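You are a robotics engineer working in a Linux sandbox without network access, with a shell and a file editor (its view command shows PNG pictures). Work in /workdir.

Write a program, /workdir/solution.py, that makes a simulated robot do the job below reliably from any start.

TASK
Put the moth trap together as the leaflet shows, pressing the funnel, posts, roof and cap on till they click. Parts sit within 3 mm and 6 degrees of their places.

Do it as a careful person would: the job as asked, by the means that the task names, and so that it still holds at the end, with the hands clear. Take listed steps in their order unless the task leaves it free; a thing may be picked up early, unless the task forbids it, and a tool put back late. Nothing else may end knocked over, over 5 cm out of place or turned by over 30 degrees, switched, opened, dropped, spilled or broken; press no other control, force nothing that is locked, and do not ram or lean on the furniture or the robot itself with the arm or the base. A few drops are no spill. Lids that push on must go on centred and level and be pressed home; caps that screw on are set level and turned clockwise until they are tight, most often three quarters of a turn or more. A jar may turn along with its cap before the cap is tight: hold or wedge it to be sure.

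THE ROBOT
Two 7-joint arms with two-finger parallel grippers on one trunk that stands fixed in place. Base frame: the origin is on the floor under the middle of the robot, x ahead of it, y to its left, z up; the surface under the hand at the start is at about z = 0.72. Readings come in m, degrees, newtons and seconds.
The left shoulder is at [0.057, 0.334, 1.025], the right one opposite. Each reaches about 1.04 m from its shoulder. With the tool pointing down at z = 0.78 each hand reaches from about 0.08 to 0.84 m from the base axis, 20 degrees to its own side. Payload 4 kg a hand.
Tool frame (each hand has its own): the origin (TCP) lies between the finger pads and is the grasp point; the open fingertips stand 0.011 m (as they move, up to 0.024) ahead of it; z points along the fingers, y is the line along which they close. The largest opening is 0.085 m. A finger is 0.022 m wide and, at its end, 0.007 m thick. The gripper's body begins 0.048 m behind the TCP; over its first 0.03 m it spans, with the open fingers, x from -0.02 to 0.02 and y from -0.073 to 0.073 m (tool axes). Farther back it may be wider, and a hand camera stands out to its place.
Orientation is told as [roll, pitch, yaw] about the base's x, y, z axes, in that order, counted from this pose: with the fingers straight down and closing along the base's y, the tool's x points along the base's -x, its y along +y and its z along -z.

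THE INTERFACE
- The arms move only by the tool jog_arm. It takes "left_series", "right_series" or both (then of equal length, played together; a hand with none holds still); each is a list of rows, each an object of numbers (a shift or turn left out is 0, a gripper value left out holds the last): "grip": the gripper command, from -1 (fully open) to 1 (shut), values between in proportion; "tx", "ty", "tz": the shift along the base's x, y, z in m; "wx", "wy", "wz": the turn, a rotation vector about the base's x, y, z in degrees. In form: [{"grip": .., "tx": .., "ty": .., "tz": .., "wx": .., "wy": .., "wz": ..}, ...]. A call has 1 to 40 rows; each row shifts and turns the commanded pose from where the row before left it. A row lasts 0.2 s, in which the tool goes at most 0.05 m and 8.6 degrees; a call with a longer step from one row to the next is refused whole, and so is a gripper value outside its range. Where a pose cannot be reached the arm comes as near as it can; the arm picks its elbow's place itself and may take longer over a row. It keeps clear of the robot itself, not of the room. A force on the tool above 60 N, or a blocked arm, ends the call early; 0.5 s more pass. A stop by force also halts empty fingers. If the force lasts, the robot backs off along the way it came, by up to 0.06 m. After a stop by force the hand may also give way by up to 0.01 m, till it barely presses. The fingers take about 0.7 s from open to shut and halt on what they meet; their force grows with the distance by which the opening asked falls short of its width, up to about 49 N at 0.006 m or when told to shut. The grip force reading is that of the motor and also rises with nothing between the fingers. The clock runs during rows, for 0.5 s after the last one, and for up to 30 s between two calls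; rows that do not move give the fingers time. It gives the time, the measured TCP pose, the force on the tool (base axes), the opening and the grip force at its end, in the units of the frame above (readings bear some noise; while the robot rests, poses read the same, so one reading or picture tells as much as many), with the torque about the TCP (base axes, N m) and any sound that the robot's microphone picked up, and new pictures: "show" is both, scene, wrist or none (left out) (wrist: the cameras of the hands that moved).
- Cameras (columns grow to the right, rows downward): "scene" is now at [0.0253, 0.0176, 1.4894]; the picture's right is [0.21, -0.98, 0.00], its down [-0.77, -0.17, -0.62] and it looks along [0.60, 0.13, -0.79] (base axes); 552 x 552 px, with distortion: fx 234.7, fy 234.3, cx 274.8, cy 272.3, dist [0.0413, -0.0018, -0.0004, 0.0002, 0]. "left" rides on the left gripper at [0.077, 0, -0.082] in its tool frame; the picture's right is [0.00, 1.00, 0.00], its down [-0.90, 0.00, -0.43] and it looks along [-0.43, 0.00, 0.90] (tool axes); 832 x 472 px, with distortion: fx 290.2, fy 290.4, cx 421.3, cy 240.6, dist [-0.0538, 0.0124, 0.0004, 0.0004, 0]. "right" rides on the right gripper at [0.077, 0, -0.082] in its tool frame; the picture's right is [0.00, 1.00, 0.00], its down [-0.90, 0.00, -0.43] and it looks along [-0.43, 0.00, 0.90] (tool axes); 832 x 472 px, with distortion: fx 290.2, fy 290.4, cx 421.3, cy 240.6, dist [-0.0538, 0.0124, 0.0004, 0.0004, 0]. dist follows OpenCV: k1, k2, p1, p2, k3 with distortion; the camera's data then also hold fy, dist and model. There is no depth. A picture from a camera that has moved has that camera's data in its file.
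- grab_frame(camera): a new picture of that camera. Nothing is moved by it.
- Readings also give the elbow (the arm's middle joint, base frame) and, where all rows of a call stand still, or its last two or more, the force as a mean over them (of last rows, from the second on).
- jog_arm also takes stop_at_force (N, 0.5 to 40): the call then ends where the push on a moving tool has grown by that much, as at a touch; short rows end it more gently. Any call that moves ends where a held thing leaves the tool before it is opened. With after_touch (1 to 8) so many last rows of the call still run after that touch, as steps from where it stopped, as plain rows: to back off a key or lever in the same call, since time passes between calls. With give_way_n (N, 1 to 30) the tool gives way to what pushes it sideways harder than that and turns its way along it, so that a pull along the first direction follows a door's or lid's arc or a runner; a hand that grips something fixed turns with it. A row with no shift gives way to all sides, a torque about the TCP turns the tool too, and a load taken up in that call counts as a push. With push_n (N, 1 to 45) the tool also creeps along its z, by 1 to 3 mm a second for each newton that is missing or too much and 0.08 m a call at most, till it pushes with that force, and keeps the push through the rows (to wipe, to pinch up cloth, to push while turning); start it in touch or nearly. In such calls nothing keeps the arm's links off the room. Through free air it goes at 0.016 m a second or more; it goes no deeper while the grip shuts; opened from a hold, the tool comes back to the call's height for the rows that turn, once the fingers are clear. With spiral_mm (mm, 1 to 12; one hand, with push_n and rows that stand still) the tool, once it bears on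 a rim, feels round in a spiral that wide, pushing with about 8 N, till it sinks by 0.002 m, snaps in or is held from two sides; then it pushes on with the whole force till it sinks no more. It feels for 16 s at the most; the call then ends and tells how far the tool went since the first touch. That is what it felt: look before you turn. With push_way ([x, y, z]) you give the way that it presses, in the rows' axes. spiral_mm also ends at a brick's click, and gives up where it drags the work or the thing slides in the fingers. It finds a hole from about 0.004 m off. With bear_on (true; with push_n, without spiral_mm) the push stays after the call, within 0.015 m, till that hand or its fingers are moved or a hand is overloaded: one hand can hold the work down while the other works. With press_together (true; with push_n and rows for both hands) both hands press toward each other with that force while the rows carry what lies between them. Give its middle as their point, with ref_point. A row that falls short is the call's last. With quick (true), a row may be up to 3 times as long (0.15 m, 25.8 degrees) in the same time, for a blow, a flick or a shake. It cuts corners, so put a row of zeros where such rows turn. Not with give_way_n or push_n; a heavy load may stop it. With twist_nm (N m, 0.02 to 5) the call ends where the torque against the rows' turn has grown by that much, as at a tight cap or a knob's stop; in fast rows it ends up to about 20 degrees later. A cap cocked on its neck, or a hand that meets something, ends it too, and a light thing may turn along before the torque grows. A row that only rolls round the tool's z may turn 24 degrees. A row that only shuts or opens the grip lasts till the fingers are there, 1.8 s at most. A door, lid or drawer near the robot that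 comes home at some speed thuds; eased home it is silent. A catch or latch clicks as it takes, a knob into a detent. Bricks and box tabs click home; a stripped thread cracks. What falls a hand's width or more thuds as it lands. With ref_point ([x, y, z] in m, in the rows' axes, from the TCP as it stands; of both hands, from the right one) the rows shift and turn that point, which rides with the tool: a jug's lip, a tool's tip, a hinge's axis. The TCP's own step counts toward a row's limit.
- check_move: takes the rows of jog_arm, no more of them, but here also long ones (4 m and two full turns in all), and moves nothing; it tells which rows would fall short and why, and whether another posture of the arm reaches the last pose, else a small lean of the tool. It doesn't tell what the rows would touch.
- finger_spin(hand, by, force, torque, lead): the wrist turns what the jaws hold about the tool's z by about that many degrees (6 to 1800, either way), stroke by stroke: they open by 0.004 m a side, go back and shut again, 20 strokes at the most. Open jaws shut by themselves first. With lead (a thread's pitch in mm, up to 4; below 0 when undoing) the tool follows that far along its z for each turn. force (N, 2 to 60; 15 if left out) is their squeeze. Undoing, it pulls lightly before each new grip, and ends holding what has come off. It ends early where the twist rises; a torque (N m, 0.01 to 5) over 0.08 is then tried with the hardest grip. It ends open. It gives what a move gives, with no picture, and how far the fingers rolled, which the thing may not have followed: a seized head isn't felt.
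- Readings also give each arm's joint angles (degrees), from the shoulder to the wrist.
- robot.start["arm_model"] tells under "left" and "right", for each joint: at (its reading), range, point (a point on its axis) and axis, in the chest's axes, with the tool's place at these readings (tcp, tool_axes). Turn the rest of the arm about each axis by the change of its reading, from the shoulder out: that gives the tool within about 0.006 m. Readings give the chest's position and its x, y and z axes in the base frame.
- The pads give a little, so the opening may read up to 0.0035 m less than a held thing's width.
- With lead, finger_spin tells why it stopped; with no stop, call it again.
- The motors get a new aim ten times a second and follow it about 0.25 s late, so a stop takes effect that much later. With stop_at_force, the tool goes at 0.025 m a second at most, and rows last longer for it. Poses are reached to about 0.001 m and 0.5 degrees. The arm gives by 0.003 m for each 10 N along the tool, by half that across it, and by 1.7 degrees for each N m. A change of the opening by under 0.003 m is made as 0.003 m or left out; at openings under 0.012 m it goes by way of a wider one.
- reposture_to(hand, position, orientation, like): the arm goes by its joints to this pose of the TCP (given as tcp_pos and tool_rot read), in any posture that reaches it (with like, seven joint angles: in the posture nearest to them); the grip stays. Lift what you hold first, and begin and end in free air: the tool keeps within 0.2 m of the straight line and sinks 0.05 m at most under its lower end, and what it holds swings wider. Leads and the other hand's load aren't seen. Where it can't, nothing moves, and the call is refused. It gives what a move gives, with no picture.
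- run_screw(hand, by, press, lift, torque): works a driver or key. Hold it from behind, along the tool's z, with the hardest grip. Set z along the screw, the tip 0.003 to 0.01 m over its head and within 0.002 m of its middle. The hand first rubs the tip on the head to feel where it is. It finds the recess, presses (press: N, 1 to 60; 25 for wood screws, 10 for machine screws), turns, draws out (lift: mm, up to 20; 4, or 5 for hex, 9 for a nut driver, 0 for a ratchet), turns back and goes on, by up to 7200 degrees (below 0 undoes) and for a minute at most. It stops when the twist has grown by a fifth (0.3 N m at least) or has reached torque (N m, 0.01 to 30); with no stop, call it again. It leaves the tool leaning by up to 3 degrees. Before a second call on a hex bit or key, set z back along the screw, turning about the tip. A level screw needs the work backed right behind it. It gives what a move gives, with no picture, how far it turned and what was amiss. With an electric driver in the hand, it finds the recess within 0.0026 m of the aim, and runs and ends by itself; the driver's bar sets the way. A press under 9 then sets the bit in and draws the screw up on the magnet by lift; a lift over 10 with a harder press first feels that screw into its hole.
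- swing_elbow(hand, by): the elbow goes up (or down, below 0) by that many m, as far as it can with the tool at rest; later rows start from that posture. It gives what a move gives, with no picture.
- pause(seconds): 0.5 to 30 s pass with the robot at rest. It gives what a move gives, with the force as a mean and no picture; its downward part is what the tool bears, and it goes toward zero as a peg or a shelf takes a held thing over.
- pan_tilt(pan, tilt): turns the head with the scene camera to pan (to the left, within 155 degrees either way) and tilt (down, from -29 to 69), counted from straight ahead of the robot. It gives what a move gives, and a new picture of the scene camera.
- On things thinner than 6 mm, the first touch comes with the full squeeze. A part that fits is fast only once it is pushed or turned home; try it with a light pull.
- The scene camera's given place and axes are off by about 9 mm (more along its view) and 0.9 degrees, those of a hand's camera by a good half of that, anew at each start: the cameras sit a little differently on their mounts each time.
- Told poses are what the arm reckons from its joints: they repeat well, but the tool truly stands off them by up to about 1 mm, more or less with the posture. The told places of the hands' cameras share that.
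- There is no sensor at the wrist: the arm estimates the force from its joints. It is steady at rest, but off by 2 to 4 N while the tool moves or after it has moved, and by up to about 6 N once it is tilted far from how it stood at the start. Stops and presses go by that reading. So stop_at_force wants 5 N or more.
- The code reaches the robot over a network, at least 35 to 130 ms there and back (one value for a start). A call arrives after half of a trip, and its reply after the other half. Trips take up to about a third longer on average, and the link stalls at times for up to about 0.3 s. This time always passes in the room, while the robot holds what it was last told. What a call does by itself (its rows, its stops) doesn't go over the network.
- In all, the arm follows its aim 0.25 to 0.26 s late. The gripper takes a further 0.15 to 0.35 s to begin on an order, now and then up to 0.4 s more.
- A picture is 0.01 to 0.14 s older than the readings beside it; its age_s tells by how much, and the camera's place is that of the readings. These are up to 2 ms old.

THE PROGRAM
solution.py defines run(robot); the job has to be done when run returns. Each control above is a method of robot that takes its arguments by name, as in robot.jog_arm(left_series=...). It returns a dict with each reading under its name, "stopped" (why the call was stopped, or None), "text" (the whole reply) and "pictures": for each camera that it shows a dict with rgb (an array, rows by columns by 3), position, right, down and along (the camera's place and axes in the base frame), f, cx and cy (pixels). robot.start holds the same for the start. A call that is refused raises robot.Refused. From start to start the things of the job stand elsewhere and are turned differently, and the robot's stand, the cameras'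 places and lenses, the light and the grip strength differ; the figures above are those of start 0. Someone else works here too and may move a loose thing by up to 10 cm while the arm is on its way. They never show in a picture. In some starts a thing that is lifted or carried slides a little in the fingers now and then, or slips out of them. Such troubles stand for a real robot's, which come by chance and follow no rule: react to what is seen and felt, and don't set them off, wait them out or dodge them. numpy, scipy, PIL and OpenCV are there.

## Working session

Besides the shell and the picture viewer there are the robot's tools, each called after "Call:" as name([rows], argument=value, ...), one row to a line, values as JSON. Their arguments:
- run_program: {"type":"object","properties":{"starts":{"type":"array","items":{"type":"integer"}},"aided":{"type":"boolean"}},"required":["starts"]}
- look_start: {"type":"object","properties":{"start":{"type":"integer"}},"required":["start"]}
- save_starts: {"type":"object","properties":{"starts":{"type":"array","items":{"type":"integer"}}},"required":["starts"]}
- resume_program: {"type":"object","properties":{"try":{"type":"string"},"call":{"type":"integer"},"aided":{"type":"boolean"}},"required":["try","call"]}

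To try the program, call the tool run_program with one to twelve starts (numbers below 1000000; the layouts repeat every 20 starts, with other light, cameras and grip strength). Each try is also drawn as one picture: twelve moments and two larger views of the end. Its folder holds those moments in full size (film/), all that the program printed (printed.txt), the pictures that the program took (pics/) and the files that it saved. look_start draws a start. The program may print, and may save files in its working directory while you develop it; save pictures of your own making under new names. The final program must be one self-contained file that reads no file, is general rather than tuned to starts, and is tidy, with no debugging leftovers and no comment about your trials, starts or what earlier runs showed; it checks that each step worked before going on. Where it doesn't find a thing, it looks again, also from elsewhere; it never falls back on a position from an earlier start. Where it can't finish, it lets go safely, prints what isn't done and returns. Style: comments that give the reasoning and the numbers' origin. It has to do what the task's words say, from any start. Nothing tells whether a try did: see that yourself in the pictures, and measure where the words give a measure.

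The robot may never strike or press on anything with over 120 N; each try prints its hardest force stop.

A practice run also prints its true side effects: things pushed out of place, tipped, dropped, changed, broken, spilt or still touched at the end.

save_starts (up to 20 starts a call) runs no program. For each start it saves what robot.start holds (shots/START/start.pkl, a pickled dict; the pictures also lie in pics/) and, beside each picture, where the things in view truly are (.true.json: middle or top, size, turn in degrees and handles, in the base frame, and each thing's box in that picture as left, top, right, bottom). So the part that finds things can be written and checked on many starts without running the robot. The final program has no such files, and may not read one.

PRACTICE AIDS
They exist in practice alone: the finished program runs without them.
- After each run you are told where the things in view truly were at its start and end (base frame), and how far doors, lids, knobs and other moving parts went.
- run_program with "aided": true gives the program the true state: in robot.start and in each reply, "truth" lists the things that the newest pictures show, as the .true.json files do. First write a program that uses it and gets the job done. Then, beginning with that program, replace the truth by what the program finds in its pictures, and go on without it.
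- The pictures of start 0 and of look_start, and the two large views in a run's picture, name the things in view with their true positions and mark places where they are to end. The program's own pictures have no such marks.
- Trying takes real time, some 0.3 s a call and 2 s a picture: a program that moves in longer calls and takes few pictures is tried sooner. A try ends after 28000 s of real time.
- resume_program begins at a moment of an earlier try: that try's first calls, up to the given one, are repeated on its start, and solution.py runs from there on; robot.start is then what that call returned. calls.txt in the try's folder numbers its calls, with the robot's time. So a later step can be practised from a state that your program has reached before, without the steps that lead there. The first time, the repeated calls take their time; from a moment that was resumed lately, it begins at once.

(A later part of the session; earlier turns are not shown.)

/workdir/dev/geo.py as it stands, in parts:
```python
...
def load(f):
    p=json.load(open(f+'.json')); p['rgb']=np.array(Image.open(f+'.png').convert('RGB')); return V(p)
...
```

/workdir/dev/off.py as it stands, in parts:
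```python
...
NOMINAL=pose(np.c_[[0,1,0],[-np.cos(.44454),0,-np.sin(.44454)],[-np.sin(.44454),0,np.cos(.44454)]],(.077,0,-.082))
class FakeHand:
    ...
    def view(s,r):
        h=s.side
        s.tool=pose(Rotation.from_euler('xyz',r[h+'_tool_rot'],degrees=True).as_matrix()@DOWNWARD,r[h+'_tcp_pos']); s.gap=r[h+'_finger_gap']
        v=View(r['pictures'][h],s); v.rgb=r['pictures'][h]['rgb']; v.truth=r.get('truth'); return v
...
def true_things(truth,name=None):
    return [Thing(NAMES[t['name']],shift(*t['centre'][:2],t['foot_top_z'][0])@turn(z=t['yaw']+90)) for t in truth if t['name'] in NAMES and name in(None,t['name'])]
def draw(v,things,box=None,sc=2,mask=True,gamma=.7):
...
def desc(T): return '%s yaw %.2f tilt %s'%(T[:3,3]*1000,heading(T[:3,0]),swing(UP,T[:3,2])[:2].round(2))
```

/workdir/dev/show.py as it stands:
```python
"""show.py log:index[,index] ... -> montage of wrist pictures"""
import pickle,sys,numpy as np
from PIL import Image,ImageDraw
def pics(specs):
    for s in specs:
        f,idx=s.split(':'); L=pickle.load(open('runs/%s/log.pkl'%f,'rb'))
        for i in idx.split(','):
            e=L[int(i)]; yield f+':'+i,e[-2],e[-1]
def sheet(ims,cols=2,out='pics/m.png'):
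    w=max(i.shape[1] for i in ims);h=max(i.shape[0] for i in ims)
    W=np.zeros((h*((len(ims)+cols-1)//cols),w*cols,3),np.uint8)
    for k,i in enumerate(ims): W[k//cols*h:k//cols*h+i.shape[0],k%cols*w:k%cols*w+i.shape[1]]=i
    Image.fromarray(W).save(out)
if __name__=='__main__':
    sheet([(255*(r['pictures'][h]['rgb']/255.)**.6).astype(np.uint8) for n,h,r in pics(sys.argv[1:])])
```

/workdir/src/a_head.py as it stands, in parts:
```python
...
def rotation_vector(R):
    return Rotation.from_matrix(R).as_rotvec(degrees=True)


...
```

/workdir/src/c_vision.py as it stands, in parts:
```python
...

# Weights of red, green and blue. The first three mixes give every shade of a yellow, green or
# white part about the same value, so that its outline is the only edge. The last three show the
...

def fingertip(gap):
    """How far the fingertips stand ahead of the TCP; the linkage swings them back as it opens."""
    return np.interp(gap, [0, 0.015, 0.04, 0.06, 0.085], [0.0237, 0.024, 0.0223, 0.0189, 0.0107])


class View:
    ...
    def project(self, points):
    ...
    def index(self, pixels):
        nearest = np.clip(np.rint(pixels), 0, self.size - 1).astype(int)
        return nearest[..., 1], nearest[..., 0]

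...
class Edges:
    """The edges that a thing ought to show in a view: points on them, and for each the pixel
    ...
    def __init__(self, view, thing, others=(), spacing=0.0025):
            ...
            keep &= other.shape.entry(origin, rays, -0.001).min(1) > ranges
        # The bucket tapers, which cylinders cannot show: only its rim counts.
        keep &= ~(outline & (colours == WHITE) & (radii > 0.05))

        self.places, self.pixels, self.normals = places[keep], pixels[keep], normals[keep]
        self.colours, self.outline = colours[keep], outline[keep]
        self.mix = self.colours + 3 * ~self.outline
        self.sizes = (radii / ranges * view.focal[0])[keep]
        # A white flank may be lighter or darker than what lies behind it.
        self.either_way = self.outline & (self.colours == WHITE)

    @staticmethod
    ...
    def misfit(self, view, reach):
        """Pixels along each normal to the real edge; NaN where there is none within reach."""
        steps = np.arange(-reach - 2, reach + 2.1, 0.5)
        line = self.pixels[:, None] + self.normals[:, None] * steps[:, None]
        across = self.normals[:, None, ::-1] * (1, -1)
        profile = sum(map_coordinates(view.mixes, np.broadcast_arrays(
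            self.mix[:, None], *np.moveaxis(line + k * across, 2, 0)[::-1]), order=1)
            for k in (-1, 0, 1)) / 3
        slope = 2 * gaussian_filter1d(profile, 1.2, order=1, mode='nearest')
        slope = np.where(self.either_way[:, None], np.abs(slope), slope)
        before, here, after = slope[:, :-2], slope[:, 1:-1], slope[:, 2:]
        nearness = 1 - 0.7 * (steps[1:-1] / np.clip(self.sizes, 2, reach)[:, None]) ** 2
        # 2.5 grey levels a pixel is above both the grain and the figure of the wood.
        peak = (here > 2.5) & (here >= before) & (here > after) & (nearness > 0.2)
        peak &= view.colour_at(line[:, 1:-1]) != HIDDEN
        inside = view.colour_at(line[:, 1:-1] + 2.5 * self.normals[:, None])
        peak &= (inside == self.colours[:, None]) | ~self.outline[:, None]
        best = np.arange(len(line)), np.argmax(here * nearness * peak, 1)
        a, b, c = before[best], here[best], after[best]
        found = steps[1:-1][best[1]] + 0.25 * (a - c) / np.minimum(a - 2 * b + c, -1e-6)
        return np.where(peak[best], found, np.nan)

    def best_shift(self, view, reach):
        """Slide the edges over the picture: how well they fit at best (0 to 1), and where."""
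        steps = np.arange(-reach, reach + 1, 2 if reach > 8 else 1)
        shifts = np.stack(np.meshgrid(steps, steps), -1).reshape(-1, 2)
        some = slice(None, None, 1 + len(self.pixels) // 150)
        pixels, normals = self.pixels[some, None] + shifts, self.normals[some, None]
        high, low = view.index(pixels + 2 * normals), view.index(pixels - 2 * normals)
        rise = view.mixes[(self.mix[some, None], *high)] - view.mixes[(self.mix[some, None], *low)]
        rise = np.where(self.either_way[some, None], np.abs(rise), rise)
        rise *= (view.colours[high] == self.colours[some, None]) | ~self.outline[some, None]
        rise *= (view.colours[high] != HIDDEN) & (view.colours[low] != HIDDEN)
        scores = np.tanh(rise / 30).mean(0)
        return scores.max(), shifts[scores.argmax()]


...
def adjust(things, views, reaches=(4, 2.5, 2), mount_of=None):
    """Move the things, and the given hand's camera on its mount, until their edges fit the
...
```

View /workdir/pics/m.png

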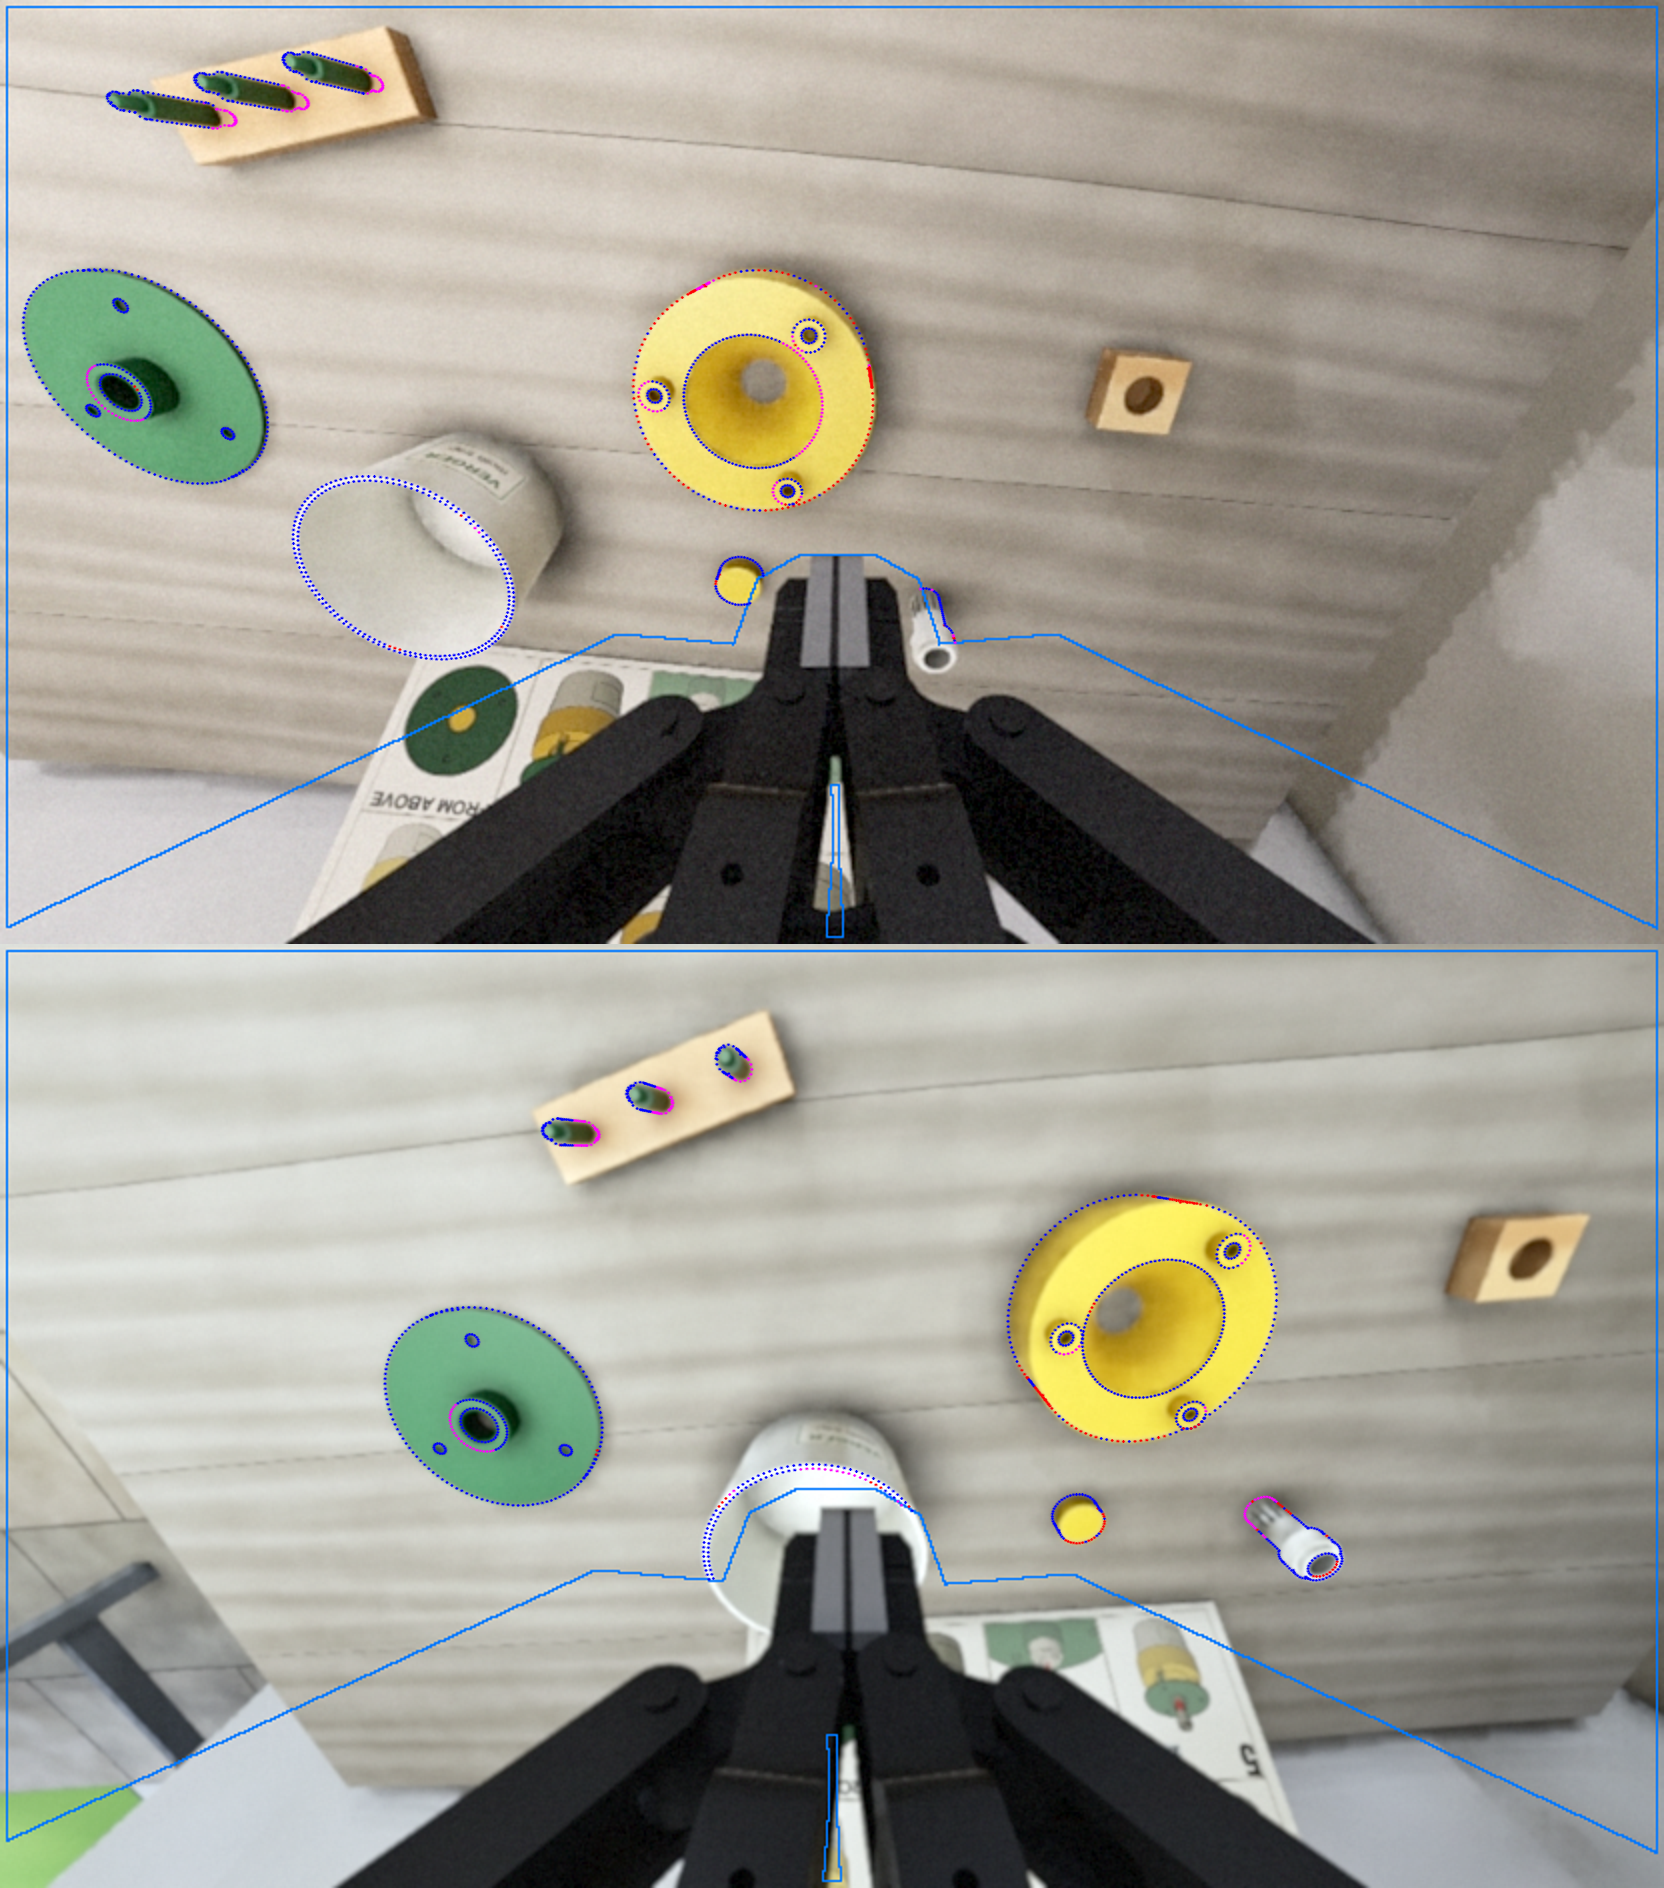

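```bash
cd /workdir && cat > dev/t2.py <<'E'
exec(open('/workdir/dev/off.py').read())
L=pickle.load(open('runs/011_start1/log.pkl','rb'))
L2=pickle.load(open('runs/008_start3/log.pkl','rb'))
L3=pickle.load(open('runs/009_start3/log.pkl','rb'))
L4=pickle.load(open('runs/004_start0/log.pkl','rb'))
def crop(rgb,x,y,w=80,sc=5): return np.array(Image.fromarray(rgb[y:y+w,x:x+w]).resize((w*sc,w*sc),0))
a=L[1][1]['pictures']['left']['rgb'];b=L[4][1]['pictures']['right']['rgb']
print(a[200,310:324].T); print(a[249:263,380].T); print(b[235:249,570].T)
ims=[crop(a,310,170),crop(b,260,55),crop(L2[4][2]['pictures']['right']['rgb'],390,230),crop(L2[0][2]['pictures']['right']['rgb'],390,300),
 crop(L3[11][2]['pictures']['left']['rgb'],380,210),crop(L3[18][2]['pictures']['left']['rgb'],365,250,100,4),crop(L4[14][2]['pictures']['left']['rgb'],320,170,200,2),crop(L3[4][2]['pictures']['right']['rgb'],230,200)]
sheet(ims,4)
E
python dev/t2.py
```

```text
[[184 184 179 178 175 169 181 217 239 239 243 246 247 233]
 [173 172 167 165 162 157 168 199 217 217 221 225 229 211]
 [156 156 151 147 144 133 126 127 117 102 101 105 107  97]]
[[231 232 229 228 230 206 167 154 155 157 160 165 168 167]
 [203 207 201 202 206 183 146 138 141 145 142 148 151 152]
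 [ 66  68  63  68  86  96  92 108 121 125 126 131 136 137]]
[[248 248 250 248 247 248 248 247 248 249 247 243 226 185]
 [229 230 231 228 229 229 229 229 229 229 227 224 210 173]
 [ 57  57  58  57  56  57  57  58  56  57  60  71  87  90]]
```

View /workdir/pics/m.png

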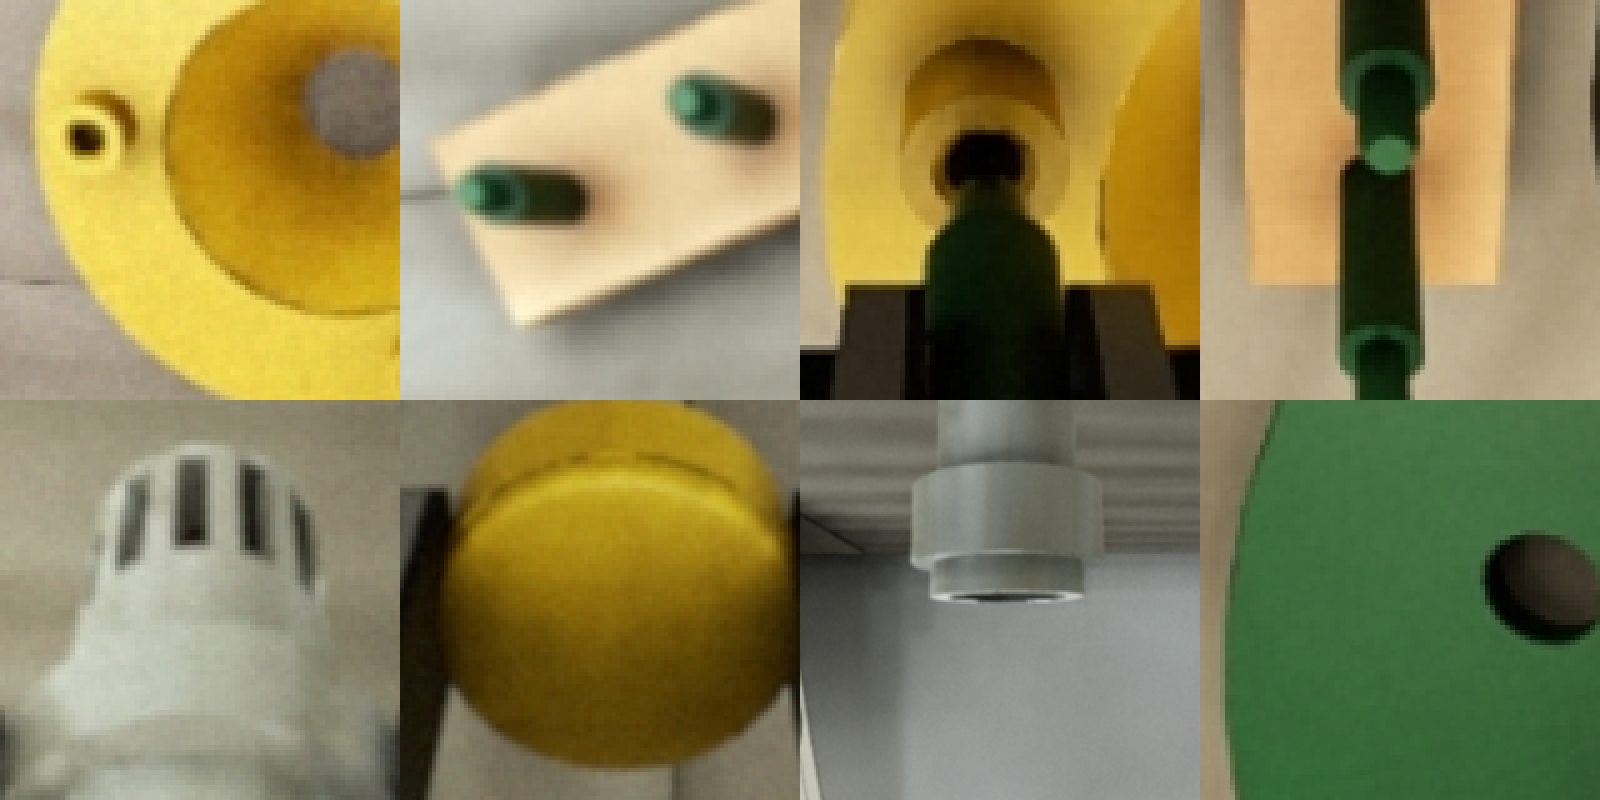

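```bash
cd /workdir && python - <<'E'
import re
s=open('src/c_vision.py').read()
a=s.index('# Weights of red');b=s.index('def fingertip')
s=s[:a]+'''# Weights of red, green and blue. The first three mixes rise across the outline of a yellow, green
# or white part, the next three across the holes and steps on its faces. The last is brightness.
MIXES = np.float32([[0.4, 0.4, -0.8], [-1, 0.5, 0], [0, 0, 0],
                    [0.5, 0.5, -0.3], [-1, 1.5, 0], [0.3, 0.5, 0.2]])


'''+s[b:]
s=s.replace('''        # A white flank may be lighter or darker than what lies behind it.
        self.either_way = self.outline & (self.colours == WHITE)
''','''        # Yellow and white may be lighter or darker than what lies behind them. The cameras blur
        # colour more than brightness, so a step of brightness either way sharpens their outline.
        self.either_way = self.outline & (self.colours != GREEN)
''')
a=s.index("        profile = sum(map_coordinates");b=s.index("        before, here, after")
s=s[:a]+'''        spots = np.moveaxis([line - across, line, line + across], 3, 0)[::-1]

        def rise(mix):
            profile = map_coordinates(view.mixes, np.broadcast_arrays(mix, *spots), order=1).mean(0)
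            return 2 * gaussian_filter1d(profile, 1.2, order=1, mode='nearest')

        slope = rise(self.mix[:, None]) + np.abs(rise(5)) * self.either_way[:, None]
'''+s[b:]
a=s.index("        rise = view.mixes[(self.mix");b=s.index("        rise *= (view.colours[high] ==")
s=s[:a]+'''        mix = self.mix[some, None]
        rise = view.mixes[(mix, *high)] - view.mixes[(mix, *low)]
        rise += np.abs(view.mixes[5][high] - view.mixes[5][low]) * self.either_way[some, None]
'''+s[b:]
open('src/c_vision.py','w').write(s)
E
cat > dev/t3.py <<'E'
exec(open('/workdir/dev/off.py').read())
L4=pickle.load(open('runs/004_start0/log.pkl','rb'))
for side,idx,name in(('left',(10,11,12,13),'trap funnel'),('right',(5,6,7,8),'trap roof')):
    H=FakeHand(side);V=[H.view(L4[i][2]) for i in idx]
    T=true_things(V[1].truth,name);adjust(T,V,(14,10,6,3,2,2),mount_of=H)
    d=inv(NOMINAL)@H.mount; print(side,d[:3,3]*1000,rotation_vector(d[:3,:3]),desc(T[0].T),T[0].agreement)
    H.calibrated=True
    pickle.dump(H.mount,open('dev/m0%s.pkl'%side,'wb'))
    for v in V:
        e=Edges(v,T[0]);m=e.misfit(v,2)
        print('  ',[(k,int((e.mix==k).sum()),round(float(np.nanmedian(m[e.mix==k])),2),round(float(np.nanstd(m[e.mix==k])),2)) for k in set(e.mix.tolist())])
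H=FakeHand('left');H.mount=pickle.load(open('dev/m0left.pkl','rb'));H.calibrated=True
ims=[]
for i in(11,16,17):
    v=H.view(L4[i][2]);v.tool=np.eye(4)
    im=draw(v,[],(0,230,832,472),sc=2)
    half,tip=H.gap/2,fingertip(H.gap);print(half,tip)
    for y in np.arange(0,.09,.01):
        for z in np.arange(-.06,.03,.01):
            for x,c in((.0065,(255,0,0)),):
                q=(v.project(np.array([[x,y,z]]))[0]-(0,230))*2;cv2.circle(im,tuple(q.astype(int).tolist()),4 if abs(z)<1e-6 or abs(y-.05)<1e-6 else 2,c,-1)
            q=(v.project(np.array([[.0135,-y,z]]))[0]-(0,230))*2;cv2.circle(im,tuple(q.astype(int).tolist()),4 if abs(z)<1e-6 or abs(y-.05)<1e-6 else 2,(0,255,0),-1)
    ims.append(im)
sheet(ims,1)
E
python dev/t3.py
```

```text
left [ 0.5931 -0.0638 -4.3179] [ 0.3192 -0.0806  0.4221] [522.5569 300.4685 720.7981] yaw 27.70 tilt [0.05 0.06] 0.9252595155709342
   [(0, 182, -0.05, 0.4), (3, 222, -0.13, 0.47)]
   [(0, 137, -0.18, 0.17), (3, 227, -0.06, 0.44)]
   [(0, 116, -0.15, 0.28), (3, 221, -0.24, 0.6)]
   [(0, 113, -0.11, 0.32), (3, 227, -0.26, 0.68)]
right [6.9704 0.5352 4.6186] [ 0.3873  0.0663 -0.0886] [ 741.2623 -116.6904  720.2738] yaw -97.33 tilt [-0.03  0.19] 0.812807881773399
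   [(1, 121, 0.54, 1.01), (4, 118, -0.36, 0.77)]
   [(1, 139, 0.12, 0.32), (4, 134, -0.25, 0.67)]
   [(1, 114, 0.27, 0.38), (4, 134, -0.3, 0.75)]
   [(1, 121, 0.39, 0.32), (4, 134, -0.43, 0.83)]
0.04265 0.0107
0.02125 0.021875
0.0025 0.023799999999999998
```

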